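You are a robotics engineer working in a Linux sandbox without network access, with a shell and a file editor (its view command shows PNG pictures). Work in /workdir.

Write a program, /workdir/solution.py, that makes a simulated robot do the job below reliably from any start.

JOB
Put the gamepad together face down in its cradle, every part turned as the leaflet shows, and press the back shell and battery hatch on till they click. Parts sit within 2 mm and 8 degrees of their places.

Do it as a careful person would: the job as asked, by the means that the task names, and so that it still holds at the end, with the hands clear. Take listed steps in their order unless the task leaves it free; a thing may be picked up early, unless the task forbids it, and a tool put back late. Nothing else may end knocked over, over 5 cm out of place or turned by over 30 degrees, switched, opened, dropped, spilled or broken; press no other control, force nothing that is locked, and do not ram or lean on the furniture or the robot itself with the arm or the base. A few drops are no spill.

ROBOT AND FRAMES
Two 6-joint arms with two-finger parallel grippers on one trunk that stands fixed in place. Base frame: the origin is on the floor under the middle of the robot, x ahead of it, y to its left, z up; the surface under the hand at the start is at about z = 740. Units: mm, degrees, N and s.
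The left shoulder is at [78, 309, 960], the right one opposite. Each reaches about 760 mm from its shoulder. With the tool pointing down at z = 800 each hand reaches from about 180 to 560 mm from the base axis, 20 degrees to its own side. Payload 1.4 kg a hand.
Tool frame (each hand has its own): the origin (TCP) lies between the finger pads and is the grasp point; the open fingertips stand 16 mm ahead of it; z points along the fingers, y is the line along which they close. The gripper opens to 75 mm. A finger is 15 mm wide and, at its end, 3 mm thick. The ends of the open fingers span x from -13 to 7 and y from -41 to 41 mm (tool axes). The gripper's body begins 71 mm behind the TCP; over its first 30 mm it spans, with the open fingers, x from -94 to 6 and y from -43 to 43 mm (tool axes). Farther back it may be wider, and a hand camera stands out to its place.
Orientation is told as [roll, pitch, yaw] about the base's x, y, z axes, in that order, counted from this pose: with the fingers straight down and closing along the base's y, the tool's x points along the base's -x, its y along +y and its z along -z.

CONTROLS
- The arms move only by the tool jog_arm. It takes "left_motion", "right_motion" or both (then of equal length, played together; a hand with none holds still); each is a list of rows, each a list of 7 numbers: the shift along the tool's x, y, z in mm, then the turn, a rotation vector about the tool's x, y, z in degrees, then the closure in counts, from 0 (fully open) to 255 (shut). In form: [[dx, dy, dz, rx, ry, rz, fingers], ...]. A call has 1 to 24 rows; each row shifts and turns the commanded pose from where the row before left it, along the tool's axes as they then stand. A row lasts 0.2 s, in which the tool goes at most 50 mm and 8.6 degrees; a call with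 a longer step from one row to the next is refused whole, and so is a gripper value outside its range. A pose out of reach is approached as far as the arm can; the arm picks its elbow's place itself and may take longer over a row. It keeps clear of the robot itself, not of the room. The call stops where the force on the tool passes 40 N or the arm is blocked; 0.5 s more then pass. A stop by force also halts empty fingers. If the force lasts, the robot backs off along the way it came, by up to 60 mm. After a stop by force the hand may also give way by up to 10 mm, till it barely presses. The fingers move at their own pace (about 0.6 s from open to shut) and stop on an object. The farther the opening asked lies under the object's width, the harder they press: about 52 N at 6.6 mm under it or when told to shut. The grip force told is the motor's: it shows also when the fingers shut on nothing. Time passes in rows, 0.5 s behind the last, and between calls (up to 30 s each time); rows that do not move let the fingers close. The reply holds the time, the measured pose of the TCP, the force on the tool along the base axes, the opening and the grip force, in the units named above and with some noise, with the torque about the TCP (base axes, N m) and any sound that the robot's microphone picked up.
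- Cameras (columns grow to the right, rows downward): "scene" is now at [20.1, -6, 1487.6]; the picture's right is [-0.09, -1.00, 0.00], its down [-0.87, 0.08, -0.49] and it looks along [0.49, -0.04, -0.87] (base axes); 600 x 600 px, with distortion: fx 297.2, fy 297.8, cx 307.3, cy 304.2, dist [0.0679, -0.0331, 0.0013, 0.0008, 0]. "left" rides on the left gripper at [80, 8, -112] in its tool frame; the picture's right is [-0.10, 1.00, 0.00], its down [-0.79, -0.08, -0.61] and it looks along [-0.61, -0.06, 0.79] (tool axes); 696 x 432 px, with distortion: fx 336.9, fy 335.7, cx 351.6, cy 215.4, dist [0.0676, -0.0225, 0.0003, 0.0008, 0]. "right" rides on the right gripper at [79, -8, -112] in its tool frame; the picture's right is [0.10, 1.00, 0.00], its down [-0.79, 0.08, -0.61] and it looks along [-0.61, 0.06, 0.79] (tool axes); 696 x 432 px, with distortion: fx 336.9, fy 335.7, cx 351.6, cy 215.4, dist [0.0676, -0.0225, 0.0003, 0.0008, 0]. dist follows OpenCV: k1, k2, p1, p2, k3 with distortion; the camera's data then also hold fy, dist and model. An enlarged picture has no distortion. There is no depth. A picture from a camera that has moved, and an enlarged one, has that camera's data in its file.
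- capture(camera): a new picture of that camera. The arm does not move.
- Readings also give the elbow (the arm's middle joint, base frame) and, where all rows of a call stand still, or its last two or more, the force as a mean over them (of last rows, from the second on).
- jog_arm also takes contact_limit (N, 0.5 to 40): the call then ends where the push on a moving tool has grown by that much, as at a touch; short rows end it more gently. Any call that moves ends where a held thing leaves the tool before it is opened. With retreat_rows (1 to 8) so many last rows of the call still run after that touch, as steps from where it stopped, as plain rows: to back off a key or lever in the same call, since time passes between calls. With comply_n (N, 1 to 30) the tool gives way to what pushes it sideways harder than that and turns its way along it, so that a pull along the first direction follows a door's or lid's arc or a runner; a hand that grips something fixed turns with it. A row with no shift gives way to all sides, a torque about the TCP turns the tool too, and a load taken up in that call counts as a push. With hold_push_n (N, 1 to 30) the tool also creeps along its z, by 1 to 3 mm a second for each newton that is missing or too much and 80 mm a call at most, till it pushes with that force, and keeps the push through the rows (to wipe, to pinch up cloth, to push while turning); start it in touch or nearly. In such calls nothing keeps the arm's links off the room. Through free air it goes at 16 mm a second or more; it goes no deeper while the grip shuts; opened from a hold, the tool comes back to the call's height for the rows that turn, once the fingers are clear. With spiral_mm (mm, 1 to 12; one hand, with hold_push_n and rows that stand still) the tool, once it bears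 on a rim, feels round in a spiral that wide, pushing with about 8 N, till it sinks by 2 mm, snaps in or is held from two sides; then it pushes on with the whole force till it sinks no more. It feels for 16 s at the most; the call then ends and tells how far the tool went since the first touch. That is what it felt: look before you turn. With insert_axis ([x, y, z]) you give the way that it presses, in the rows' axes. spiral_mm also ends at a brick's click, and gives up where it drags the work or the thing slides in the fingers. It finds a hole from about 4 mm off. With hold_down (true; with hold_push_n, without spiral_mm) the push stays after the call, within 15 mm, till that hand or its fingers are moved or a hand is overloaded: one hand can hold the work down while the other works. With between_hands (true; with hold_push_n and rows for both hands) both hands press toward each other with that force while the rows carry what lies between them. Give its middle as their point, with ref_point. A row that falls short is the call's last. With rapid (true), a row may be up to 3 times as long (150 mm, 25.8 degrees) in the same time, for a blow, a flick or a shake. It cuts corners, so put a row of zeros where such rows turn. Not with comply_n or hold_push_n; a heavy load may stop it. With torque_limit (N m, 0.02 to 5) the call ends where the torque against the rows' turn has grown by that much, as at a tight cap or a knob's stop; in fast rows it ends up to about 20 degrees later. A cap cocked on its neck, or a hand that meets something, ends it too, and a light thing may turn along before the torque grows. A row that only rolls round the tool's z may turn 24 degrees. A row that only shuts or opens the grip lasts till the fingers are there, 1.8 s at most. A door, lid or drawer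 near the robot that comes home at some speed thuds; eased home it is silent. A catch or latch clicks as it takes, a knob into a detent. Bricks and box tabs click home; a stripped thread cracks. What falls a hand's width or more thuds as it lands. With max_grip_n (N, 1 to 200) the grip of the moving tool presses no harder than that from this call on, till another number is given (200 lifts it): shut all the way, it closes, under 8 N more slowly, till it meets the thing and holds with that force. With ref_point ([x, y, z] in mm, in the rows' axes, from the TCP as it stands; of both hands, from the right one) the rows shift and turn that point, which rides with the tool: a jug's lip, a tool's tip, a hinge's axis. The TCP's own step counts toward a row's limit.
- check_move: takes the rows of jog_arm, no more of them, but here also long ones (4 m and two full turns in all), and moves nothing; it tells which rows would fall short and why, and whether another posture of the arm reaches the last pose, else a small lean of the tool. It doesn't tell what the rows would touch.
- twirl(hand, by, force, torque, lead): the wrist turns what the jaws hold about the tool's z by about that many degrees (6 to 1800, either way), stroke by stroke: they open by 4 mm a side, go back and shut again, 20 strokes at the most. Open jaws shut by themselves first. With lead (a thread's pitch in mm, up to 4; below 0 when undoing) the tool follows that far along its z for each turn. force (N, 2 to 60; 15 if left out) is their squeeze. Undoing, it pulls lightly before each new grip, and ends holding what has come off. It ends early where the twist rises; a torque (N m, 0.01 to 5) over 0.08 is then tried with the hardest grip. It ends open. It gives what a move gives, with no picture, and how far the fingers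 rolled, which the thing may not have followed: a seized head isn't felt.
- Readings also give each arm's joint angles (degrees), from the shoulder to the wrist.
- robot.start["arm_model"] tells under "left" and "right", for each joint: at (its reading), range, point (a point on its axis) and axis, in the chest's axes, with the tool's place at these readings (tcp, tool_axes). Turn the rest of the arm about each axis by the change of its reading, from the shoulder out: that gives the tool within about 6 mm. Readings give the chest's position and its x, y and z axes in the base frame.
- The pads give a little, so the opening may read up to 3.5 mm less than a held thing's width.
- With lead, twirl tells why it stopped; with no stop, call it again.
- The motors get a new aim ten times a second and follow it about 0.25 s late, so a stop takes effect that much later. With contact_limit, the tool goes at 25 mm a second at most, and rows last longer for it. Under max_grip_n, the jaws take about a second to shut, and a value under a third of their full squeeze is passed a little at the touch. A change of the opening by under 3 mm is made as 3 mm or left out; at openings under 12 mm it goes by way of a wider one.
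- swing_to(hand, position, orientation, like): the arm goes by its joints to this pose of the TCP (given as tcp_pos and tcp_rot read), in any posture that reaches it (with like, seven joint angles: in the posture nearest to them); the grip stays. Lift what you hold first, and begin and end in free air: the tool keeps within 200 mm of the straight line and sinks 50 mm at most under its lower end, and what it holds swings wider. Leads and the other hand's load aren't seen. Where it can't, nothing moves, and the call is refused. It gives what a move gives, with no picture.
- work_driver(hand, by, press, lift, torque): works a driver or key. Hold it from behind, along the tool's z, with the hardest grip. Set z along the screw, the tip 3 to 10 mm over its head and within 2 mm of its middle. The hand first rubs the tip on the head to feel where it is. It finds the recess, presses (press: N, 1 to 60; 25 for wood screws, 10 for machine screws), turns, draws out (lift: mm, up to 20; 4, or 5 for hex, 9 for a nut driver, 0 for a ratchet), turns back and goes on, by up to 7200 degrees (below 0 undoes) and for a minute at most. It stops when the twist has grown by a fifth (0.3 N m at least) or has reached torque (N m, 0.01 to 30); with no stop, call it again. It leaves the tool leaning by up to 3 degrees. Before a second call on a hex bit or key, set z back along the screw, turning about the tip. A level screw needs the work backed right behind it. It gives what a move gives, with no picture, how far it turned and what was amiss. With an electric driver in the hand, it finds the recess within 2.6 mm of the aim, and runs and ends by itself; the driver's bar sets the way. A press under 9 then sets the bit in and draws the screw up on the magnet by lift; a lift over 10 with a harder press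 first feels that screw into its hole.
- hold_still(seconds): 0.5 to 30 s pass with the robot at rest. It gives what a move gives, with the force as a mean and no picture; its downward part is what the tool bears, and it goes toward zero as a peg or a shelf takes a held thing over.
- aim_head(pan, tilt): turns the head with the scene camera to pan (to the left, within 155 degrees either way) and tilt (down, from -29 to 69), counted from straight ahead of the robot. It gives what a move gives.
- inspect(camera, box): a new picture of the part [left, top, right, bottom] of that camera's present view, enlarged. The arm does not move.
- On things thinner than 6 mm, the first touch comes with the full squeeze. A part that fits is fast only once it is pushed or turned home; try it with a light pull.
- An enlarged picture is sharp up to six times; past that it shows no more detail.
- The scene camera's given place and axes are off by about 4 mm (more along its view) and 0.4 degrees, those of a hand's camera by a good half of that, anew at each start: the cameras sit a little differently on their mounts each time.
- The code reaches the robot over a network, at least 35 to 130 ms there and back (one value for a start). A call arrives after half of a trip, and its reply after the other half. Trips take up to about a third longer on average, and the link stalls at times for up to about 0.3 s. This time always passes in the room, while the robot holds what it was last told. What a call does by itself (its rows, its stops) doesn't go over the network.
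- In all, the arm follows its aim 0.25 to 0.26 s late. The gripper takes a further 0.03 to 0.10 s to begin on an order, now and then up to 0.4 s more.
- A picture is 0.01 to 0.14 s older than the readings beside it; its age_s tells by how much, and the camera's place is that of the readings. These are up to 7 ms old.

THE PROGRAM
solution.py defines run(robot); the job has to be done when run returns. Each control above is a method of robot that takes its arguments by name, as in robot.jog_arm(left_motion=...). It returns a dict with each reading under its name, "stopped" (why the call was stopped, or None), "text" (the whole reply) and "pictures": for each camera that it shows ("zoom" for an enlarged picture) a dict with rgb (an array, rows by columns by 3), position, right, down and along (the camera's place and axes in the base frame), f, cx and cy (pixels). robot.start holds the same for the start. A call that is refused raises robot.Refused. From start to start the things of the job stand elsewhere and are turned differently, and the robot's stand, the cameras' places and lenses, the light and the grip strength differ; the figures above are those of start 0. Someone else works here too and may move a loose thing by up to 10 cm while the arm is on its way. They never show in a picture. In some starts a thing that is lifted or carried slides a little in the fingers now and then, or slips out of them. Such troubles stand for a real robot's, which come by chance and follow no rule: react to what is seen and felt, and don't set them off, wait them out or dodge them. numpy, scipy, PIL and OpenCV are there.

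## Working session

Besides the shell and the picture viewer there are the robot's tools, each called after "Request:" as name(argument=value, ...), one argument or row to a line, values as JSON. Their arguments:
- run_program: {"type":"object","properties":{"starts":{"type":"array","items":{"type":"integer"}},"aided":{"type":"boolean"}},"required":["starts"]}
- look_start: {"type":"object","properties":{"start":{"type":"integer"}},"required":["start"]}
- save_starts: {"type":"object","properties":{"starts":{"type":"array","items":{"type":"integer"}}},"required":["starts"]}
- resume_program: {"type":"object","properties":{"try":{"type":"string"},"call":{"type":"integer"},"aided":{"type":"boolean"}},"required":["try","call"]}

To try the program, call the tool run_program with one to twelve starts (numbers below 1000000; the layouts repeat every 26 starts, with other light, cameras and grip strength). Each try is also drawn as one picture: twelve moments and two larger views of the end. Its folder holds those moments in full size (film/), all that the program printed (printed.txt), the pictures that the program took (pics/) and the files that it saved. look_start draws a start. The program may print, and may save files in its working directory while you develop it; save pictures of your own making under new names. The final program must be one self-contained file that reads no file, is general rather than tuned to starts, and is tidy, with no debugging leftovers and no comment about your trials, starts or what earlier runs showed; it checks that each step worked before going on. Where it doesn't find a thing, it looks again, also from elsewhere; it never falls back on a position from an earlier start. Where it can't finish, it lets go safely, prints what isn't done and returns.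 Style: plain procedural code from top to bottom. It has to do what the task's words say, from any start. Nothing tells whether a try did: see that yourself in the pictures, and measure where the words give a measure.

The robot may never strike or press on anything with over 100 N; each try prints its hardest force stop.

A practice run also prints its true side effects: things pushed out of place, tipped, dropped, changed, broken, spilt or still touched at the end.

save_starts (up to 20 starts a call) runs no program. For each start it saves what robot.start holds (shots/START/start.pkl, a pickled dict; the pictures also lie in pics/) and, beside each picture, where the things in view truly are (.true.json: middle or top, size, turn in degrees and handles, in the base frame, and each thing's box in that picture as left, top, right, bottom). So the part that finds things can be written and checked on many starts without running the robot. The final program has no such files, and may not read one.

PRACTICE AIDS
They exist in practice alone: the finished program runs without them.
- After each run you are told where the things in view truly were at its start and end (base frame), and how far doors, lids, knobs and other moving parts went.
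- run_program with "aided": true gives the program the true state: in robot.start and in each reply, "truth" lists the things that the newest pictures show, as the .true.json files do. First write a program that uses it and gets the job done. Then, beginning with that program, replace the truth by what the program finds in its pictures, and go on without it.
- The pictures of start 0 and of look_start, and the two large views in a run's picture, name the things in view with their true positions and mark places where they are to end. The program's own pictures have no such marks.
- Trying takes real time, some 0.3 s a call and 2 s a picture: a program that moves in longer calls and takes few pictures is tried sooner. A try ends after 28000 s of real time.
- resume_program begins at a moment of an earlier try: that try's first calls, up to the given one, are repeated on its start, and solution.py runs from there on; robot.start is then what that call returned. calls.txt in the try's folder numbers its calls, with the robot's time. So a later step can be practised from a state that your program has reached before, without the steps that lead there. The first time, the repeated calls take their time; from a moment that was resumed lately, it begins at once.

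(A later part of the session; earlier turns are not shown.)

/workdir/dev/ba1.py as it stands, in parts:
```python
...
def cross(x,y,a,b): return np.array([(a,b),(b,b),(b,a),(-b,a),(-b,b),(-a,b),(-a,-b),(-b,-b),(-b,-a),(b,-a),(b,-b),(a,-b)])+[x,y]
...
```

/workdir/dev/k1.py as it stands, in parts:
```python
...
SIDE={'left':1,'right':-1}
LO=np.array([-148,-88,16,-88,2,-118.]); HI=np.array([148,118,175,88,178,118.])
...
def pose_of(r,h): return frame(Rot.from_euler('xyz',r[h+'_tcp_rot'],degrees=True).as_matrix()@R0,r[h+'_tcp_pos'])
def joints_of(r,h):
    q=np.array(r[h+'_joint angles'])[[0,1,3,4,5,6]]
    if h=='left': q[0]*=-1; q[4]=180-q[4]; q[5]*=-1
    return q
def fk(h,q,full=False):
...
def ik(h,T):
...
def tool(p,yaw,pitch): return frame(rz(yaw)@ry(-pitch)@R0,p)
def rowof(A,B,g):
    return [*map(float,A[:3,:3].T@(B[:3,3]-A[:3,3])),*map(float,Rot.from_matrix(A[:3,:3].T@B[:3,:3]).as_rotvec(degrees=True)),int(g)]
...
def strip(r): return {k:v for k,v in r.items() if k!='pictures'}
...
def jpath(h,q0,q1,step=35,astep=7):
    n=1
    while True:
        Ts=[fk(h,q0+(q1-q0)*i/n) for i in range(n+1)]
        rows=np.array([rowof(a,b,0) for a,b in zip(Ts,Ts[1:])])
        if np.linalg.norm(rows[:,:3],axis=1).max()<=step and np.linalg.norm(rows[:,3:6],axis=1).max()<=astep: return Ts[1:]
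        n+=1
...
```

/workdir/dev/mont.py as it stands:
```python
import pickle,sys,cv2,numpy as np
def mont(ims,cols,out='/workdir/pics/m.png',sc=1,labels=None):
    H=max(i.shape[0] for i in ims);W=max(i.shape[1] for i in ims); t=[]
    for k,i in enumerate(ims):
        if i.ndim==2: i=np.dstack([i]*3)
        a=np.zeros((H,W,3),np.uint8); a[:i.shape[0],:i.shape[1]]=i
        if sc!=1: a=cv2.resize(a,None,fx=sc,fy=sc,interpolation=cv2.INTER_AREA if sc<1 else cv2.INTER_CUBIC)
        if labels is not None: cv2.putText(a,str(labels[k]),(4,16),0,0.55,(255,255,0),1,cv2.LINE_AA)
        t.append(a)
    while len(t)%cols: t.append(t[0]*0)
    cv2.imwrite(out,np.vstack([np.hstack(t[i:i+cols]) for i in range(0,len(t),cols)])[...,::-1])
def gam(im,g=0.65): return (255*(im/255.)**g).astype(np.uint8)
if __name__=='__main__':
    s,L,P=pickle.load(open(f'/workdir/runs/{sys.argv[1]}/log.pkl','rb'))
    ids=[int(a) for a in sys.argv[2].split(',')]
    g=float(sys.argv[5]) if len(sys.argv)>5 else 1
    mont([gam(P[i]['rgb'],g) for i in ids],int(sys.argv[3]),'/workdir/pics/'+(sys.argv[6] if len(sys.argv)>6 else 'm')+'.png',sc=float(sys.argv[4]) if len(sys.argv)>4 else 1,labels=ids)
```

View /workdir/pics/m.png

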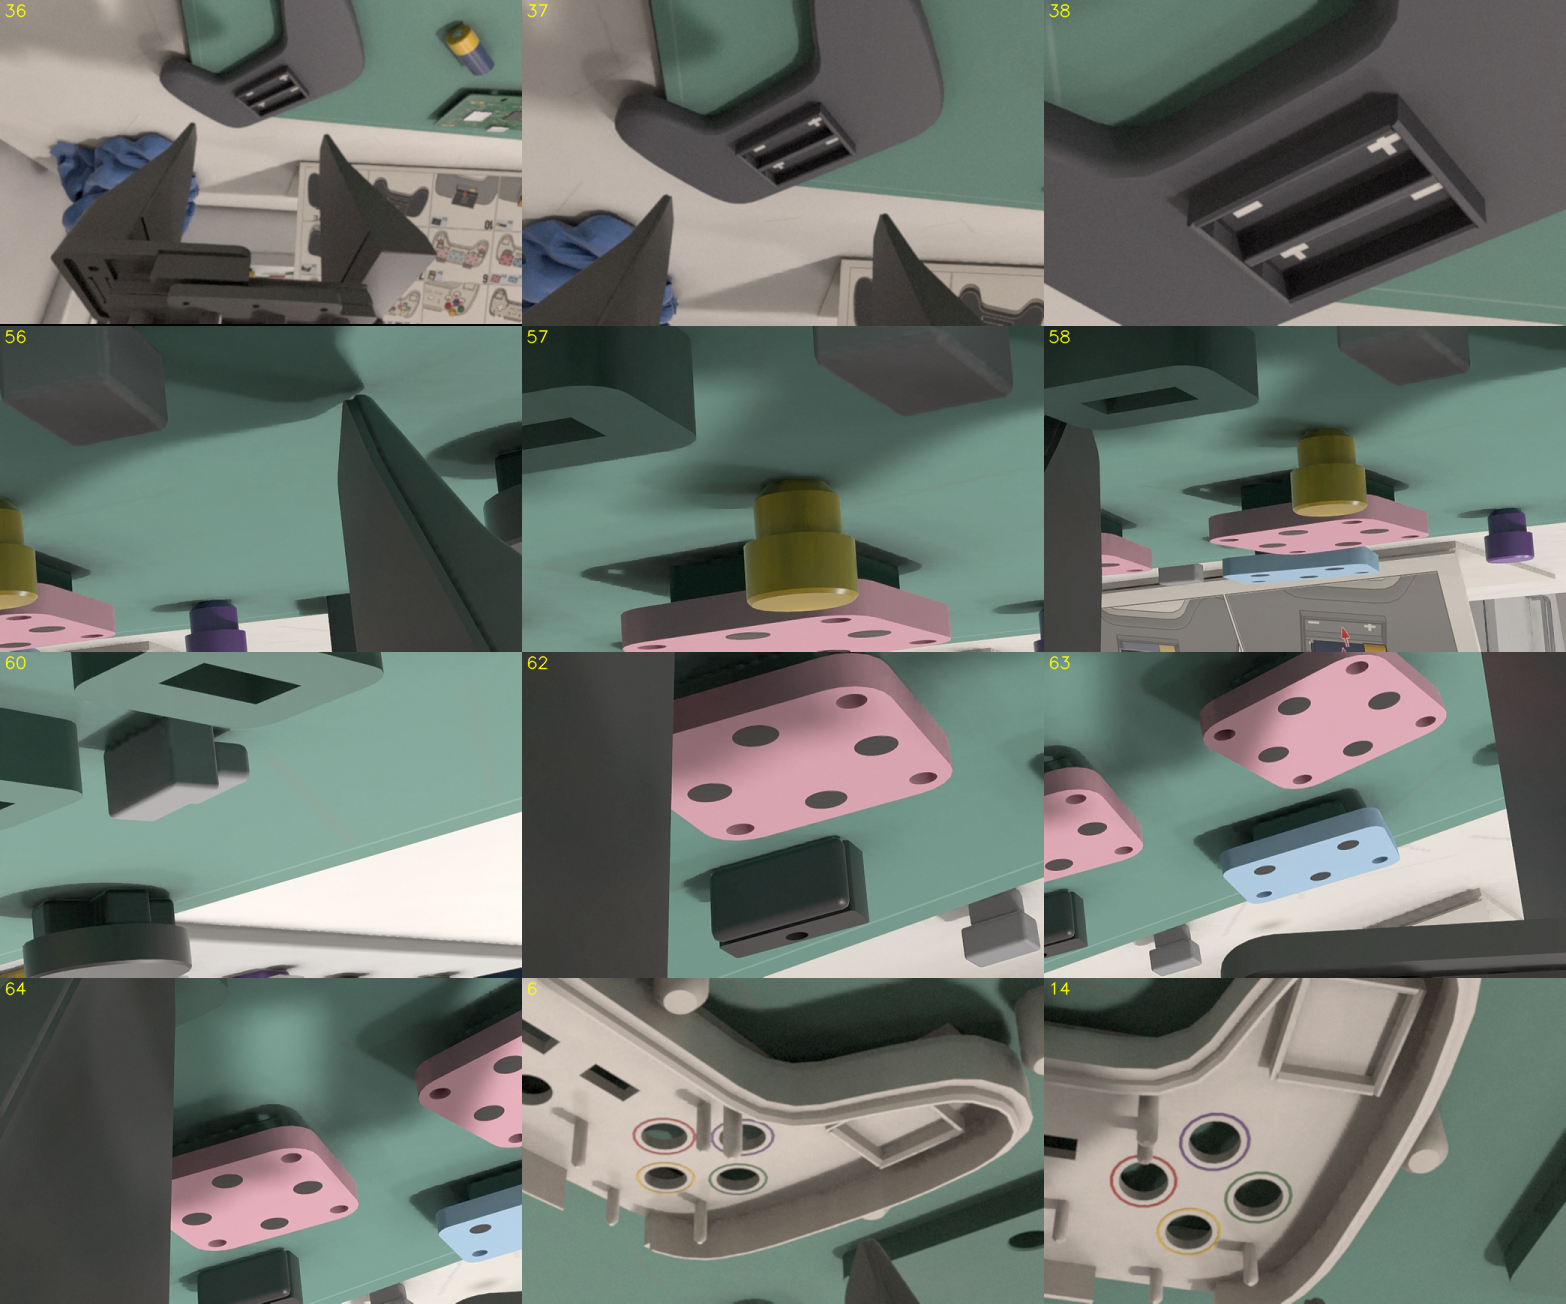

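View /workdir/pics/m2.png

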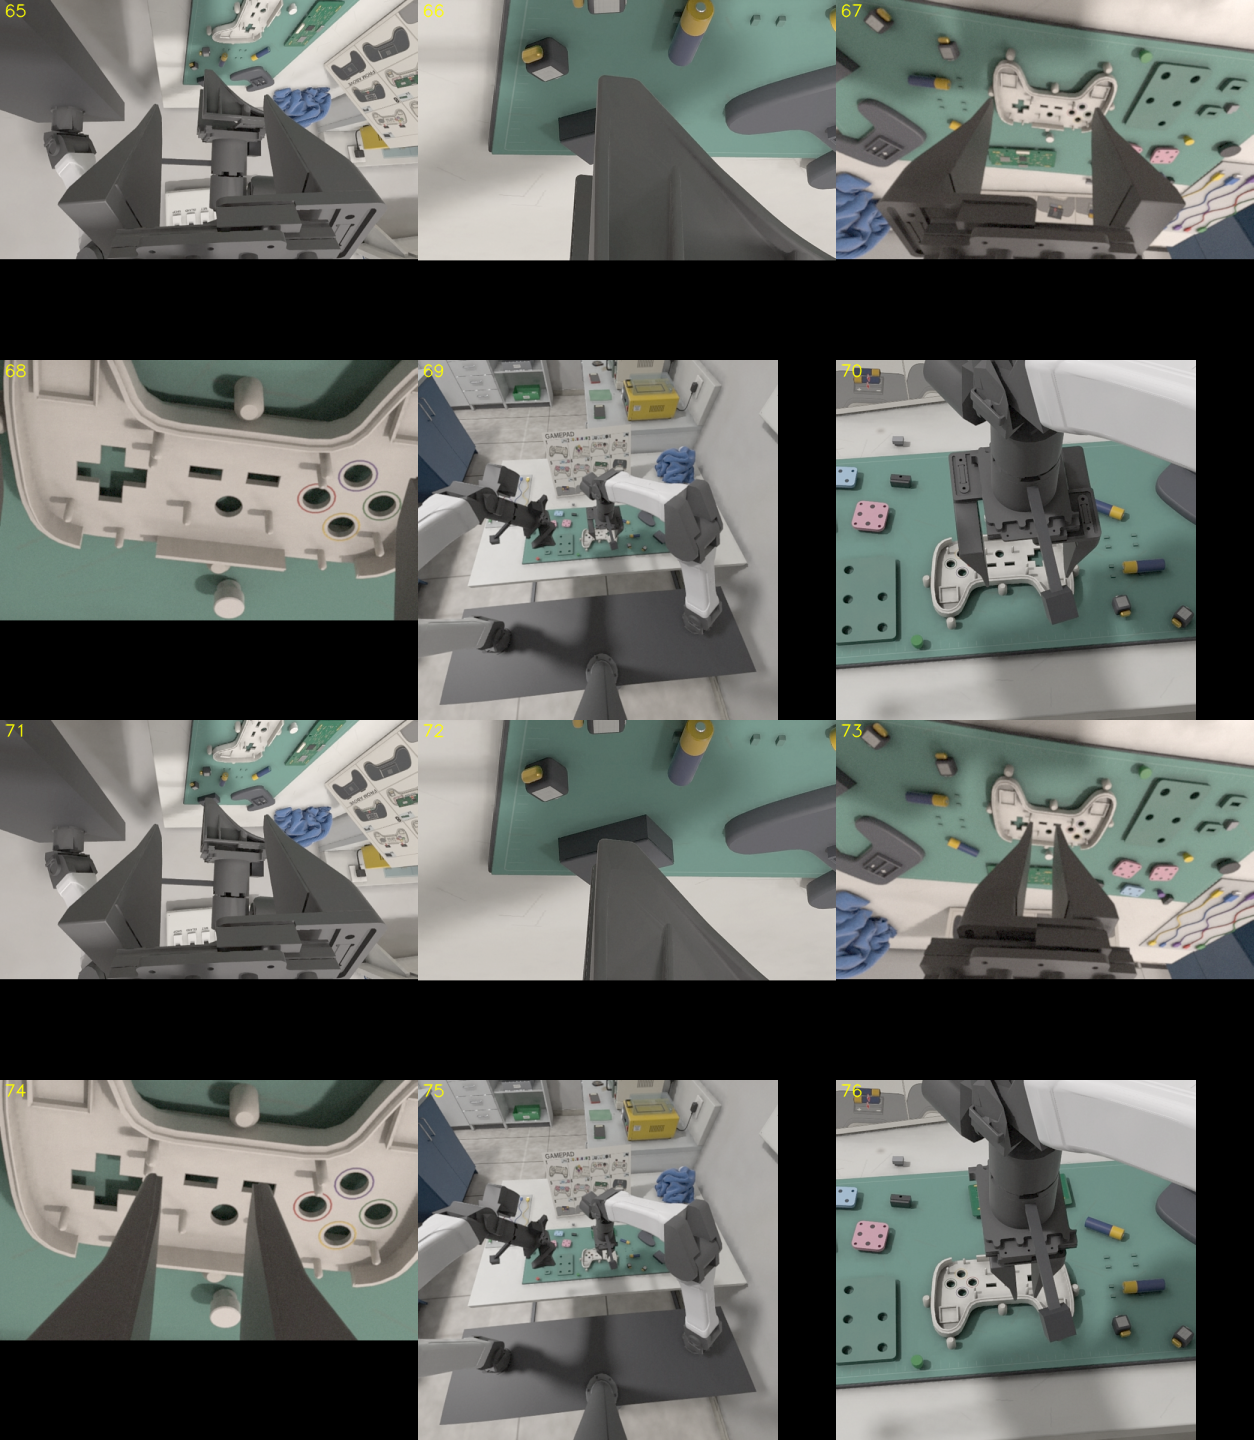

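```bash
cd /workdir; cat > dev/t8.py <<'EOF'

def qread(r,h):
    q0=joints_of(r,h); T=pose_of(r,h); F,Pj,A=fk(h,q0,True)
    J=np.vstack([np.radians(np.cross(A,F[:3,3]-Pj)).T,A.T])
    e=np.r_[T[:3,3]-F[:3,3],Rot.from_matrix(T[:3,:3]@F[:3,:3].T).as_rotvec(degrees=True)]
    return q0+np.linalg.solve(J.T@J+np.eye(6),J.T@e)
C={}; Q={}; D=[]
def both(robot,goal,tag,n=None,settle=1,step=25):
    n=n or max(len(jpath(h,C[h],goal[h],step,6)) for h in SIDE); rows={}
    for h in SIDE:
        Ts=[fk(h,C[h]+(goal[h]-C[h])*i/n) for i in range(n+1)]; Ts+=[Ts[-1]]*settle
        rows[h]=[rowof(a,b,0) for a,b in zip(Ts,Ts[1:])]
    for i in range(0,n+settle,24):
        r=robot.jog_arm(left_motion=rows['left'][i:i+24],right_motion=rows['right'][i:i+24])
        if r['stopped'] or 'out of reach' in r['text']: raise RuntimeError(r['text'])
    for h in SIDE:
        q=qread(r,h); D.append(dict(h=h,tag=tag,c0=C[h].copy(),c=goal[h].copy(),q0=Q[h].copy(),q=q,r=strip(r))); C[h]=goal[h].copy(); Q[h]=q
def run(robot):
    rng=np.random.default_rng(int(abs(robot.start['right_tcp_pos'][1])*10))
    try:
        for h in SIDE: Q[h]=qread(robot.start,h); C[h]=ik(h,pose_of(robot.start,h))
        for k in range(9):
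            base={}
            for h in SIDE:
                while True:
                    p=np.array([rng.uniform(280,520),SIDE[h]*rng.uniform(150,420),rng.uniform(825,850)])
                    az=np.degrees(np.arctan2(p[1]-300*SIDE[h],p[0]-60))
                    T=tool(p,az+rng.uniform(-70,70),rng.uniform(-5,32)); q=ik(h,T)
                    if q is not None and q[2]>35 and np.all(q>LO+8) and np.all(q<HI-8): break
                base[h]=q
            both(robot,base,'big',settle=2)
            d={h:rng.choice([-1,1],6) for h in SIDE}
            both(robot,{h:base[h]+d[h]*[1.5,3,2.5,1.5,1.5,1.5] for h in SIDE},'mid')
            both(robot,{h:C[h] for h in SIDE},'wait',n=1)
            both(robot,{h:base[h]-d[h]*[1.5,3,2.5,1.5,1.5,1.5] for h in SIDE},'mid')
            st=[0.05,0.1,0.2][k%3]
            for i in range(8): both(robot,{h:C[h]-d[h]*st for h in SIDE},f'stair{st}',settle=0)
            for i in range(3): both(robot,{h:C[h]+d[h]*[0.7,2,1.5,0.7,0.7,0.7] for h in SIDE},'rev',settle=0,n=[1,2,4][k//3] if k>=3 else None)
    finally:
        pickle.dump(D,open('log.pkl','wb'))
EOF
cat dev/k1.py dev/t8.py > solution.py
```

```text
(no output)
```

Request:
run_program(
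  starts=[0,1,2],
)

```text
start 0: the program ran to its end; ended at 159 s after 136 calls; force stops 0; side effects: none; picture: runs/008_start0/film.png
truly, at the start (base frame, mm): pad button middle [373.0, 71.0, 757.0], turned -142.0 degrees; pad button middle [369.0, 248.0, 757.0], turned 126.0 degrees; pad button middle [615.0, 226.0, 757.0], turned 110.0 degrees; home button middle [534.0, -22.0, 757.0], turned 8.0 degrees; pad button middle [505.0, 213.0, 757.0], turned -83.0 degrees; large contact pad middle [550.0, 195.0, 759.0], turned -82.0 degrees; shoulder button middle [637.0, 255.0, 756.0], turned -3.0 degrees; rumble motor middle [397.0, -165.0, 758.0], turned -80.0 degrees; menu button middle [434.0, 247.0, 757.0], turned 6.0 degrees; large contact pad middle [550.0, 125.0, 759.0], turned -102.0 degrees; shoulder button middle [603.0, 88.0, 756.0], turned 79.0 degrees; rumble motor middle [377.0, -230.0, 758.0], turned -138.0 degrees; direction pad middle [510.0, 254.0, 757.0], turned 42.0 degrees; small contact pad middle [615.0, 165.0, 759.0], turned -98.0 degrees; gamepad circuit board middle [600.0, -65.0, 760.0], turned -86.0 degrees; penlight cell middle [444.0, -201.0, 760.0], turned 96.0 degrees
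truly, at the end (base frame, mm): pad button middle [373.0, 71.0, 757.0], turned -142.0 degrees; pad button middle [369.0, 248.0, 757.0], turned 126.0 degrees; pad button middle [615.0, 226.0, 757.0], turned 110.0 degrees; home button middle [534.0, -22.0, 757.0], turned 8.0 degrees; menu button middle [679.0, 92.0, 747.0], turned 84.0 degrees; large contact pad middle [550.0, 195.0, 759.0], turned -82.0 degrees; shoulder button middle [637.0, 255.0, 756.0], turned -3.0 degrees; rumble motor middle [397.0, -165.0, 758.0], turned -80.0 degrees; menu button middle [434.0, 247.0, 757.0], turned 6.0 degrees; large contact pad middle [550.0, 125.0, 759.0], turned -102.0 degrees; shoulder button middle [603.0, 88.0, 756.0], turned 79.0 degrees; rumble motor middle [377.0, -230.0, 758.0], turned -138.0 degrees; small contact pad middle [615.0, 165.0, 759.0], turned -98.0 degrees; gamepad circuit board middle [600.0, -65.0, 760.0], turned -86.0 degrees; penlight cell middle [444.0, -201.0, 760.0], turned 96.0 degrees; penlight cell middle [539.0, -167.0, 757.0], turned -120.0 degrees

start 1: the program ran to its end; ended at 154 s after 135 calls; force stops 0; side effects: none; picture: runs/008_start1/film.png
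truly, at the start (base frame, mm): pad button middle [586.0, 118.0, 747.0], turned 38.0 degrees; pad button middle [246.0, 115.0, 747.0], turned -178.0 degrees; pad button middle [399.0, 84.0, 757.0], turned -153.0 degrees; home button middle [354.0, 84.0, 757.0], turned 43.0 degrees; pad button middle [429.0, 12.0, 757.0], turned -105.0 degrees; menu button middle [246.0, 181.0, 747.0], turned 64.0 degrees; large contact pad middle [450.0, 195.0, 759.0], turned -82.0 degrees; shoulder button middle [383.0, 243.0, 756.0], turned 55.0 degrees; rumble motor middle [582.0, -113.0, 748.0], turned -54.0 degrees; menu button middle [414.0, 251.0, 757.0], turned -81.0 degrees; large contact pad middle [450.0, 125.0, 759.0], turned -102.0 degrees; shoulder button middle [484.0, 248.0, 756.0], turned 164.0 degrees; rumble motor middle [302.0, -333.0, 758.0], turned 5.0 degrees; direction pad middle [437.0, 49.0, 757.0], turned 88.0 degrees; small contact pad middle [515.0, 165.0, 759.0], turned -98.0 degrees; gamepad circuit board middle [500.0, -65.0, 760.0], turned -86.0 degrees
truly, at the end (base frame, mm): pad button middle [586.0, 118.0, 747.0], turned 38.0 degrees; pad button middle [246.0, 115.0, 747.0], turned -178.0 degrees; pad button middle [399.0, 84.0, 757.0], turned -153.0 degrees; home button middle [354.0, 84.0, 757.0], turned 43.0 degrees; pad button middle [429.0, 12.0, 757.0], turned -105.0 degrees; menu button middle [246.0, 181.0, 747.0], turned 64.0 degrees; large contact pad middle [450.0, 195.0, 759.0], turned -82.0 degrees; shoulder button middle [383.0, 243.0, 756.0], turned 55.0 degrees; rumble motor middle [582.0, -113.0, 748.0], turned -54.0 degrees; menu button middle [414.0, 251.0, 757.0], turned -81.0 degrees; large contact pad middle [450.0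, 125.0, 759.0], turned -102.0 degrees; shoulder button middle [496.0, 220.0, 756.0], turned 151.0 degrees; rumble motor middle [302.0, -333.0, 758.0], turned 5.0 degrees; direction pad middle [437.0, 49.0, 757.0], turned 88.0 degrees; small contact pad middle [515.0, 165.0, 759.0], turned -98.0 degrees; gamepad circuit board middle [500.0, -65.0, 760.0], turned -86.0 degrees

start 2: the program ran to its end; ended at 161 s after 135 calls; force stops 0; side effects: none; picture: runs/008_start2/film.png
truly, at the start (base frame, mm): pad button middle [243.0, 246.0, 747.0], turned 119.0 degrees; pad button middle [282.0, 138.0, 757.0], turned 91.0 degrees; pad button middle [406.0, 256.0, 757.0], turned -1.0 degrees; home button middle [464.0, 154.0, 757.0], turned 130.0 degrees; pad button middle [430.0, 122.0, 757.0], turned 1.0 degrees; menu button middle [312.0, 352.0, 757.0], turned 51.0 degrees; large contact pad middle [450.0, 295.0, 759.0], turned -82.0 degrees; shoulder button middle [442.0, 26.0, 756.0], turned 80.0 degrees; rumble motor middle [273.0, -152.0, 758.0], turned 5.0 degrees; menu button middle [457.0, 351.0, 757.0], turned -67.0 degrees; large contact pad middle [450.0, 225.0, 759.0], turned -102.0 degrees; shoulder button middle [495.0, 204.0, 756.0], turned 83.0 degrees; rumble motor middle [472.0, -148.0, 758.0], turned 105.0 degrees; direction pad middle [395.0, 338.0, 757.0], turned 22.0 degrees; small contact pad middle [515.0, 265.0, 759.0], turned -98.0 degrees; gamepad circuit board middle [500.0, 35.0, 760.0], turned -86.0 degrees
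truly, at the end (base frame, mm): pad button middle [243.0, 246.0, 747.0], turned 119.0 degrees; pad button middle [282.0, 138.0, 757.0], turned 91.0 degrees; pad button middle [406.0, 256.0, 757.0], turned -1.0 degrees; home button middle [464.0, 154.0, 757.0], turned 130.0 degrees; pad button middle [430.0, 122.0, 757.0], turned 1.0 degrees; menu button middle [312.0, 352.0, 757.0], turned 51.0 degrees; large contact pad middle [450.0, 295.0, 759.0], turned -82.0 degrees; shoulder button middle [442.0, 26.0, 756.0], turned 80.0 degrees; rumble motor middle [273.0, -152.0, 758.0], turned 5.0 degrees; menu button middle [457.0, 351.0, 757.0], turned -67.0 degrees; large contact pad middle [450.0, 225.0, 759.0], turned -102.0 degrees; shoulder button middle [495.0, 204.0, 756.0], turned 83.0 degrees; rumble motor middle [472.0, -148.0, 758.0], turned 105.0 degrees; direction pad middle [395.0, 338.0, 757.0], turned 22.0 degrees; small contact pad middle [515.0, 265.0, 759.0], turned -98.0 degrees; gamepad circuit board middle [500.0, 35.0, 760.0], turned -86.0 degrees
```

```bash
cd /workdir/dev; export OMP_NUM_THREADS=1 OPENBLAS_NUM_THREADS=1; cat > an8.py <<'EOF'
from util import *
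D=pickle.load(open('../runs/008_start0/log.pkl','rb'))
for d in [d for d in D if d['h']=='right'][:60]:
    print(f"{d['tag']:10s}",'dc',d['c']-d['c0'],'dq',d['q']-d['q0'],'c-q',d['c']-d['q'], d['q'].round() if d['tag']=='big' else '')
EOF
python3 an8.py
```

```text
big        dc [-29.96  13.36  10.25 -28.8   -4.85 -73.87] dq [-29.72  12.59   9.55 -27.96  -4.07 -73.07] c-q [-0.23  0.72  0.76 -0.89 -0.75 -0.79] [ -3.  22. 107.  46.  85. -46.]
mid        dc [-1.5 -3.  -2.5 -1.5  1.5  1.5] dq [-1.34 -1.29 -0.66 -1.84  0.31 -0.01] c-q [-0.39 -0.99 -1.08 -0.55  0.44  0.72] 
wait       dc [0. 0. 0. 0. 0. 0.] dq [-0.01  0.01 -0.03 -0.01  0.   -0.01] c-q [-0.38 -1.   -1.05 -0.54  0.44  0.73] 
mid        dc [ 3.  6.  5.  3. -3. -3.] dq [ 2.1   4.23  3.43  2.2  -2.01 -1.7 ] c-q [ 0.52  0.77  0.52  0.25 -0.56 -0.57] 
stair0.05  dc [ 0.05  0.05  0.05  0.05 -0.05 -0.05] dq [ 0.01  0.01  0.01 -0.   -0.06 -0.09] c-q [ 0.56  0.81  0.56  0.3  -0.55 -0.53] 
stair0.05  dc [ 0.05  0.05  0.05  0.05 -0.05 -0.05] dq [ 0.01 -0.03  0.2  -0.01  0.    0.01] c-q [ 0.6   0.89  0.41  0.37 -0.6  -0.58] 
stair0.05  dc [ 0.05  0.05  0.05  0.05 -0.05 -0.05] dq [ 0.23  0.    0.02  0.16 -0.01 -0.  ] c-q [ 0.42  0.94  0.44  0.26 -0.64 -0.63] 
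stair0.05  dc [ 0.05  0.05  0.05  0.05 -0.05 -0.05] dq [ 0.09  0.04  0.21 -0.02 -0.03 -0.01] c-q [ 0.38  0.95  0.28  0.33 -0.66 -0.67] 
stair0.05  dc [ 0.05  0.05  0.05  0.05 -0.05 -0.05] dq [ 0.03  0.08 -0.03  0.05  0.02  0.01] c-q [ 0.4   0.91  0.36  0.33 -0.74 -0.73] 
stair0.05  dc [ 0.05  0.05  0.05  0.05 -0.05 -0.05] dq [ 0.04 -0.02  0.03 -0.03  0.   -0.03] c-q [ 0.41  0.99  0.38  0.42 -0.79 -0.76] 
stair0.05  dc [ 0.05  0.05  0.05  0.05 -0.05 -0.05] dq [ 0.08  0.08 -0.02  0.09 -0.    0.04] c-q [ 0.38  0.95  0.45  0.38 -0.84 -0.85] 
stair0.05  dc [ 0.05  0.05  0.05  0.05 -0.05 -0.05] dq [ 0.19  0.02  0.05 -0.06 -0.12 -0.01] c-q [ 0.23  0.99  0.45  0.5  -0.77 -0.89] 
rev        dc [-0.7 -2.  -1.5 -0.7  0.7  0.7] dq [-0.35 -0.04 -0.41  0.06 -0.1  -0.18] c-q [-0.11 -0.97 -0.64 -0.26  0.03 -0.01] 
rev        dc [-0.7 -2.  -1.5 -0.7  0.7  0.7] dq [-0.16 -1.63 -1.72 -0.36  0.27  0.27] c-q [-0.66 -1.34 -0.42 -0.6   0.46  0.42] 
rev        dc [-0.7 -2.  -1.5 -0.7  0.7  0.7] dq [-0.93 -2.34 -0.79 -0.97  0.35  0.44] c-q [-0.42 -1.01 -1.13 -0.33  0.81  0.68] 
big        dc [  9.08 -16.64  28.46 -11.51  14.75  92.57] dq [  8.3  -16.77  26.71 -11.22  14.82  92.62] c-q [ 0.36 -0.88  0.63 -0.62  0.74  0.63] [  6.   4. 134.  34.  99.  45.]
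mid        dc [-1.5 -3.   2.5  1.5  1.5  1.5] dq [-0.72 -3.11  2.57  0.46  1.43  1.43] c-q [-0.42 -0.78  0.56  0.42  0.81  0.7 ] 
wait       dc [0. 0. 0. 0. 0. 0.] dq [-0.   -0.02  0.02  0.03  0.18  0.1 ] c-q [-0.42 -0.76  0.54  0.39  0.63  0.6 ] 
mid        dc [ 3.  6. -5. -3. -3. -3.] dq [ 2.37  4.52 -3.65 -2.07 -1.63 -1.7 ] c-q [ 0.21  0.72 -0.81 -0.53 -0.74 -0.69] 
stair0.1   dc [ 0.1  0.1 -0.1 -0.1 -0.1 -0.1] dq [ 0.11  0.32 -0.2  -0.03 -0.04  0.01] c-q [ 0.21  0.5  -0.71 -0.6  -0.81 -0.81] 
stair0.1   dc [ 0.1  0.1 -0.1 -0.1 -0.1 -0.1] dq [ 0.06  0.06 -0.05 -0.17 -0.26 -0.23] c-q [ 0.25  0.54 -0.76 -0.53 -0.65 -0.68] 
stair0.1   dc [ 0.1  0.1 -0.1 -0.1 -0.1 -0.1] dq [ 0.06  0.19 -0.11 -0.08 -0.07 -0.12] c-q [ 0.29  0.45 -0.75 -0.55 -0.67 -0.65] 
stair0.1   dc [ 0.1  0.1 -0.1 -0.1 -0.1 -0.1] dq [ 0.2   0.07 -0.26  0.02 -0.04  0.05] c-q [ 0.18  0.48 -0.59 -0.67 -0.74 -0.8 ] 
stair0.1   dc [ 0.1  0.1 -0.1 -0.1 -0.1 -0.1] dq [-0.05 -0.01  0.04 -0.28 -0.35 -0.49] c-q [ 0.34  0.59 -0.72 -0.5  -0.49 -0.41] 
stair0.1   dc [ 0.1  0.1 -0.1 -0.1 -0.1 -0.1] dq [ 0.04  0.01 -0.04 -0.01 -0.06 -0.03] c-q [ 0.39  0.68 -0.79 -0.58 -0.52 -0.48] 
stair0.1   dc [ 0.1  0.1 -0.1 -0.1 -0.1 -0.1] dq [ 0.13  0.25 -0.23 -0.    0.02  0.01] c-q [ 0.36  0.53 -0.66 -0.68 -0.64 -0.6 ] 
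stair0.1   dc [ 0.1  0.1 -0.1 -0.1 -0.1 -0.1] dq [ 0.19  0.16 -0.05 -0.11 -0.   -0.1 ] c-q [ 0.27  0.47 -0.71 -0.67 -0.74 -0.59] 
rev        dc [-0.7 -2.   1.5  0.7  0.7  0.7] dq [-0.18 -0.13 -0.02  0.13  0.13  0.06] c-q [-0.25 -1.4   0.81 -0.09 -0.17  0.05] 
rev        dc [-0.7 -2.   1.5  0.7  0.7  0.7] dq [-0.55 -2.1   1.47  0.14  0.06  0.03] c-q [-0.4  -1.3   0.84  0.47  0.47  0.72] 
rev        dc [-0.7 -2.   1.5  0.7  0.7  0.7] dq [-0.5  -2.1   1.33  0.9   0.5   0.8 ] c-q [-0.6  -1.2   1.01  0.26  0.67  0.62] 
big        dc [ -15.49   27.81  -36.28   13.94  -21.27 -113.02] dq [ -15.61   25.7   -34.48   13.74  -19.79 -111.48] c-q [-0.48  0.9  -0.79  0.46 -0.81 -0.93] [ -9.  28. 100.  46.  79. -67.]
mid        dc [-1.5  3.   2.5  1.5  1.5 -1.5] dq [-1.63  3.03  1.    1.63  0.21 -1.62] c-q [-0.35  0.87  0.71  0.33  0.48 -0.81] 
wait       dc [0. 0. 0. 0. 0. 0.] dq [0.01 0.01 0.01 0.01 0.09 0.  ] c-q [-0.35  0.86  0.69  0.32  0.39 -0.81] 
mid        dc [ 3. -6. -5. -3. -3.  3.] dq [ 2.26 -3.83 -3.75 -2.12 -2.03  1.57] c-q [ 0.39 -1.3  -0.56 -0.55 -0.58  0.61] 
stair0.2   dc [ 0.2 -0.2 -0.2 -0.2 -0.2  0.2] dq [ 0.13 -0.03 -0.45  0.01 -0.2   0.14] c-q [ 0.45 -1.48 -0.31 -0.77 -0.59  0.67] 
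stair0.2   dc [ 0.2 -0.2 -0.2 -0.2 -0.2  0.2] dq [ 0.33 -0.08 -0.05 -0.33 -0.13  0.17] c-q [ 0.32 -1.6  -0.46 -0.64 -0.66  0.7 ] 
stair0.2   dc [ 0.2 -0.2 -0.2 -0.2 -0.2  0.2] dq [ 0.15 -0.07 -0.29 -0.16 -0.15  0.29] c-q [ 0.36 -1.73 -0.36 -0.68 -0.71  0.61] 
stair0.2   dc [ 0.2 -0.2 -0.2 -0.2 -0.2  0.2] dq [ 0.22 -0.17 -0.21 -0.23 -0.23  0.25] c-q [ 0.35 -1.76 -0.36 -0.65 -0.68  0.55] 
stair0.2   dc [ 0.2 -0.2 -0.2 -0.2 -0.2  0.2] dq [ 0.39 -0.27 -0.05 -0.21 -0.15  0.36] c-q [ 0.16 -1.69 -0.51 -0.64 -0.74  0.4 ] 
stair0.2   dc [ 0.2 -0.2 -0.2 -0.2 -0.2  0.2] dq [-0.   -0.02 -0.15  0.02 -0.17  0.04] c-q [ 0.37 -1.87 -0.56 -0.85 -0.77  0.56] 
stair0.2   dc [ 0.2 -0.2 -0.2 -0.2 -0.2  0.2] dq [ 0.15 -0.39 -0.02 -0.44 -0.19  0.25] c-q [ 0.42 -1.68 -0.74 -0.61 -0.78  0.51] 
stair0.2   dc [ 0.2 -0.2 -0.2 -0.2 -0.2  0.2] dq [ 0.27 -0.31 -0.06 -0.34 -0.1   0.34] c-q [ 0.35 -1.57 -0.88 -0.48 -0.87  0.37] 
rev        dc [-0.7  2.   1.5  0.7  0.7 -0.7] dq [-0.2   0.1   0.06 -0.04  0.03 -0.03] c-q [-0.15  0.32  0.55  0.26 -0.2  -0.31] 
rev        dc [-0.7  2.   1.5  0.7  0.7 -0.7] dq [-0.38  1.43  1.32  0.63  0.08 -0.28] c-q [-0.47  0.89  0.74  0.33  0.42 -0.72] 
rev        dc [-0.7  2.   1.5  0.7  0.7 -0.7] dq [-0.68  1.91  1.65  0.55  0.5  -0.43] c-q [-0.49  0.99  0.59  0.48  0.62 -0.99] 
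big        dc [  8.81   0.76  -0.48  -2.72  31.5  136.79] dq [  7.96   0.89  -0.15  -1.65  31.31 135.41] c-q [ 0.36  0.85  0.26 -0.59  0.81  0.39] [  0.  30.  99.  44. 108.  70.]
mid        dc [ 1.5  3.   2.5 -1.5 -1.5 -1.5] dq [ 1.57  2.92  2.49 -1.75 -0.18 -0.28] c-q [ 0.29  0.94  0.27 -0.35 -0.51 -0.83] 
wait       dc [0. 0. 0. 0. 0. 0.] dq [ 0.    0.02 -0.01  0.   -0.   -0.1 ] c-q [ 0.28  0.91  0.28 -0.35 -0.51 -0.73] 
mid        dc [-3. -6. -5.  3.  3.  3.] dq [-2.25 -3.73 -4.07  2.12  1.89  1.87] c-q [-0.47 -1.35 -0.65  0.54  0.6   0.4 ] 
stair0.05  dc [-0.05 -0.05 -0.05  0.05  0.05  0.05] dq [-0.02 -0.02  0.01  0.21  0.03  0.02] c-q [-0.5  -1.39 -0.71  0.38  0.62  0.42] 
stair0.05  dc [-0.05 -0.05 -0.05  0.05  0.05  0.05] dq [-0.04 -0.02 -0.09  0.22 -0.03  0.  ] c-q [-0.51 -1.42 -0.67  0.21  0.7   0.47] 
stair0.05  dc [-0.05 -0.05 -0.05  0.05  0.05  0.05] dq [ 0.02 -0.02 -0.13 -0.    0.08 -0.01] c-q [-0.58 -1.45 -0.59  0.26  0.67  0.54] 
stair0.05  dc [-0.05 -0.05 -0.05  0.05  0.05  0.05] dq [-0.15 -0.03 -0.03  0.02 -0.01  0.02] c-q [-0.48 -1.48 -0.62  0.29  0.73  0.57] 
stair0.05  dc [-0.05 -0.05 -0.05  0.05  0.05  0.05] dq [-0.02 -0.02  0.02 -0.02 -0.01 -0.02] c-q [-0.52 -1.5  -0.68  0.36  0.79  0.63] 
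stair0.05  dc [-0.05 -0.05 -0.05  0.05  0.05  0.05] dq [-0.04  0.05 -0.25  0.27  0.03  0.34] c-q [-0.53 -1.6  -0.49  0.14  0.81  0.35] 
stair0.05  dc [-0.05 -0.05 -0.05  0.05  0.05  0.05] dq [-0.14 -0.   -0.07  0.11  0.02  0.03] c-q [-0.43 -1.64 -0.47  0.08  0.84  0.37] 
stair0.05  dc [-0.05 -0.05 -0.05  0.05  0.05  0.05] dq [-0.01 -0.03  0.02 -0.01  0.   -0.01] c-q [-0.47 -1.67 -0.53  0.14  0.88  0.42] 
rev        dc [ 0.7  2.   1.5 -0.7 -0.7 -0.7] dq [ 0.31  0.1   0.18 -0.18 -0.02 -0.03] c-q [-0.08  0.23  0.79 -0.38  0.21 -0.25] 
rev        dc [ 0.7  2.   1.5 -0.7 -0.7 -0.7] dq [ 0.25  1.38  1.46 -0.4  -0.14 -0.22] c-q [ 0.37  0.85  0.83 -0.68 -0.35 -0.72] 
rev        dc [ 0.7  2.   1.5 -0.7 -0.7 -0.7] dq [ 0.75  1.94  1.5  -0.54 -0.45 -0.52] c-q [ 0.32  0.91  0.83 -0.84 -0.6  -0.91] 
```

```bash
cd /workdir; python3 - <<'EOF'
s=open('dev/t8.py').read()
s=s[:s.index('def run')]+'''
def seq(robot,qs,tag,rapid=False):
    rows={}
    for h in SIDE:
        Ts=[fk(h,q) for q in [C[h]]+list(qs[h])]; rows[h]=[rowof(a,b,0) for a,b in zip(Ts,Ts[1:])]
    r=robot.jog_arm(left_motion=rows['left'],right_motion=rows['right'],rapid=rapid)
    if r['stopped'] or 'out of reach' in r['text']: raise RuntimeError(r['text'])
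    for h in SIDE:
        q=qread(r,h); D.append(dict(h=h,tag=tag,c0=C[h].copy(),c=qs[h][-1].copy(),q0=Q[h].copy(),q=q,r=strip(r))); C[h]=qs[h][-1].copy(); Q[h]=q
def run(robot):
    rng=np.random.default_rng(int(abs(robot.start['right_tcp_pos'][1])*10))
    DB=np.array([.4,1.1,.6,.45,.65,.65])
    try:
        for h in SIDE: Q[h]=qread(robot.start,h); C[h]=ik(h,pose_of(robot.start,h))
        for k in range(2):
            base={}
            for h in SIDE:
                while True:
                    p=np.array([rng.uniform(380,500),SIDE[h]*rng.uniform(150,300),rng.uniform(825,850)])
                    az=np.degrees(np.arctan2(p[1]-300*SIDE[h],p[0]-60))
                    T=tool(p,az+rng.uniform(-50,50),rng.uniform(5,25)); q=ik(h,T)
                    if q is not None and q[2]>45 and np.all(q>LO+8) and np.all(q<HI-8): break
                base[h]=q
            both(robot,base,'big',settle=2)
            d={h:rng.choice([-1,1],6) for h in SIDE}
            for n in (1,4,14):
                for i in range(5):
                    seq(robot,{h:[base[h]-d[h]*(DB*2+1)*f for f in [.5,1,1]+list(np.arange(n)[::-1]/n)+[0]] for h in SIDE},f'rep{n}')
            for i in range(8):
                seq(robot,{h:[base[h]+d[h]*.05*i-d[h]*(DB*2+1)*f for f in [.5,1,1]+list(np.arange(4)[::-1]/4)+[0]] for h in SIDE},f'shift')
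            top={h:C[h].copy() for h in SIDE}
            for f in (.3,.6,.9,1.2,1.5,1.2,.9,.6,.3,.9,1.5,.3,1):
                seq(robot,{h:[top[h]-d[h]*DB*f]*2 for h in SIDE},f'in{f}')
            for i in range(6):
                seq(robot,{h:[base[h]+d[h]*DB*f*(-1)**j for j,f in enumerate(np.r_[np.linspace(2.2,.7,16),0,0])] for h in SIDE},f'dith',True)
            for i in range(6):
                seq(robot,{h:[base[h]+d[h]*DB*f*(-1)**(j//2) for j,f in enumerate(np.r_[np.linspace(1.7,.7,22),0,0])] for h in SIDE},f'dith2',True)
            for a in (1,1.2,1.4,1.6,1.8,2,2.2):
                seq(robot,{h:[base[h]+d[h]*DB*f for f in (a,0,0)] for h in SIDE},f'pulse{a}',True)
    finally:
        pickle.dump(D,open('log.pkl','wb'))
'''
open('dev/t9.py','w').write(s)
EOF
cat dev/k1.py dev/t9.py > solution.py
```

```text
(no output)
```

Request:
run_program(
  starts=[0],
)

```text
start 0: the program crashed; ended at 4 s after 2 calls; force stops 0; side effects: none; picture: runs/009_start0/film.png
truly, at the start (base frame, mm): pad button middle [373.0, 71.0, 757.0], turned -142.0 degrees; pad button middle [369.0, 248.0, 757.0], turned 126.0 degrees; pad button middle [615.0, 226.0, 757.0], turned 110.0 degrees; home button middle [534.0, -22.0, 757.0], turned 8.0 degrees; pad button middle [505.0, 213.0, 757.0], turned -83.0 degrees; large contact pad middle [550.0, 195.0, 759.0], turned -82.0 degrees; shoulder button middle [637.0, 255.0, 756.0], turned -3.0 degrees; rumble motor middle [397.0, -165.0, 758.0], turned -80.0 degrees; menu button middle [434.0, 247.0, 757.0], turned 6.0 degrees; large contact pad middle [550.0, 125.0, 759.0], turned -102.0 degrees; shoulder button middle [603.0, 88.0, 756.0], turned 79.0 degrees; rumble motor middle [377.0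, -230.0, 758.0], turned -138.0 degrees; direction pad middle [510.0, 254.0, 757.0], turned 42.0 degrees; small contact pad middle [615.0, 165.0, 759.0], turned -98.0 degrees; gamepad circuit board middle [600.0, -65.0, 760.0], turned -86.0 degrees; penlight cell middle [444.0, -201.0, 760.0], turned 96.0 degrees
truly, at the end (base frame, mm): pad button middle [373.0, 71.0, 757.0], turned -142.0 degrees; pad button middle [369.0, 248.0, 757.0], turned 126.0 degrees; home button middle [534.0, -22.0, 757.0], turned 8.0 degrees; menu button middle [679.0, 92.0, 747.0], turned 84.0 degrees; large contact pad middle [550.0, 195.0, 759.0], turned -82.0 degrees; shoulder button middle [637.0, 255.0, 756.0], turned -3.0 degrees; rumble motor middle [397.0, -165.0, 758.0], turned -80.0 degrees; menu button middle [434.0, 247.0, 757.0], turned 6.0 degrees; large contact pad middle [550.0, 125.0, 759.0], turned -102.0 degrees; shoulder button middle [603.0, 88.0, 756.0], turned 79.0 degrees; rumble motor middle [377.0, -230.0, 758.0], turned -138.0 degrees; direction pad middle [510.0, 254.0, 757.0], turned 42.0 degrees; small contact pad middle [615.0, 165.0, 759.0], turned -98.0 degrees; gamepad circuit board middle [600.0, -65.0, 760.0], turned -86.0 degrees; penlight cell middle [444.0, -201.0, 760.0], turned 96.0 degrees; penlight cell middle [539.0, -167.0, 757.0], turned -120.0 degrees
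Traceback (most recent call last):
  File "solution.py", line 129, in run
    seq(robot,{h:[base[h]-d[h]*(DB*2+1)*f for f in [.5,1,1]+list(np.arange(n)[::-1]/n)+[0]] for h in SIDE},f'rep{n}')
    ~~~^^^^^^^^^^^^^^^^^^^^^^^^^^^^^^^^^^^^^^^^^^^^^^^^^^^^^^^^^^^^^^^^^^^^^^^^^^^^^^^^^^^^^^^^^^^^^^^^^^^^^^^^^^^^^^
  File "solution.py", line 107, in seq
    r=robot.jog_arm(left_motion=rows['left'],right_motion=rows['right'],rapid=rapid)
Refused: row 4 steps farther than a row can; nothing moved
```

```bash
cd /workdir/dev; export OMP_NUM_THREADS=1 OPENBLAS_NUM_THREADS=1; cat > an9.py <<'EOF'
from util import *
D=pickle.load(open('../runs/009_start0/log.pkl','rb'))
for d in [d for d in D if d['h']=='right'][56:]:
    if d['tag']=='big': b=d['c']; print(b)
    print(f"{d['tag']:9s}",'c',d['c']-b,'q',d['q']-b,'xyz',fk('right',d['q'])[:3,3]-fk('right',b)[:3,3])
EOF
python3 an9.py
```

```text
(no output)
```

```bash
cd /workdir; sed -i "s/f'rep{n}')/f'rep{n}',True)/; s/f'shift')/f'shift',True)/" dev/t9.py; cat dev/k1.py dev/t9.py > solution.py
```

```text
(no output)
```

Request:
run_program(
  starts=[0],
)

```text
start 0: the program ran to its end; ended at 279 s after 112 calls; force stops 0; side effects: none; picture: runs/010_start0/film.png
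truly, at the start (base frame, mm): pad button middle [373.0, 71.0, 757.0], turned -142.0 degrees; pad button middle [369.0, 248.0, 757.0], turned 126.0 degrees; pad button middle [615.0, 226.0, 757.0], turned 110.0 degrees; home button middle [534.0, -22.0, 757.0], turned 8.0 degrees; pad button middle [505.0, 213.0, 757.0], turned -83.0 degrees; large contact pad middle [550.0, 195.0, 759.0], turned -82.0 degrees; shoulder button middle [637.0, 255.0, 756.0], turned -3.0 degrees; rumble motor middle [397.0, -165.0, 758.0], turned -80.0 degrees; menu button middle [434.0, 247.0, 757.0], turned 6.0 degrees; large contact pad middle [550.0, 125.0, 759.0], turned -102.0 degrees; shoulder button middle [603.0, 88.0, 756.0], turned 79.0 degrees; rumble motor middle [377.0, -230.0, 758.0], turned -138.0 degrees; direction pad middle [510.0, 254.0, 757.0], turned 42.0 degrees; small contact pad middle [615.0, 165.0, 759.0], turned -98.0 degrees; gamepad circuit board middle [600.0, -65.0, 760.0], turned -86.0 degrees; penlight cell middle [444.0, -201.0, 760.0], turned 96.0 degrees
truly, at the end (base frame, mm): pad button middle [373.0, 71.0, 757.0], turned -142.0 degrees; pad button middle [369.0, 248.0, 757.0], turned 126.0 degrees; pad button middle [615.0, 226.0, 757.0], turned 110.0 degrees; home button middle [534.0, -22.0, 757.0], turned 8.0 degrees; pad button middle [505.0, 213.0, 757.0], turned -83.0 degrees; menu button middle [679.0, 92.0, 747.0], turned 84.0 degrees; large contact pad middle [550.0, 195.0, 759.0], turned -82.0 degrees; shoulder button middle [637.0, 255.0, 756.0], turned -3.0 degrees; rumble motor middle [397.0, -165.0, 758.0], turned -80.0 degrees; menu button middle [434.0, 247.0, 757.0], turned 6.0 degrees; large contact pad middle [550.0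, 125.0, 759.0], turned -102.0 degrees; shoulder button middle [603.0, 88.0, 756.0], turned 79.0 degrees; rumble motor middle [377.0, -230.0, 758.0], turned -138.0 degrees; direction pad middle [510.0, 254.0, 757.0], turned 42.0 degrees; small contact pad middle [615.0, 165.0, 759.0], turned -98.0 degrees; gamepad circuit board middle [600.0, -65.0, 760.0], turned -86.0 degrees
```

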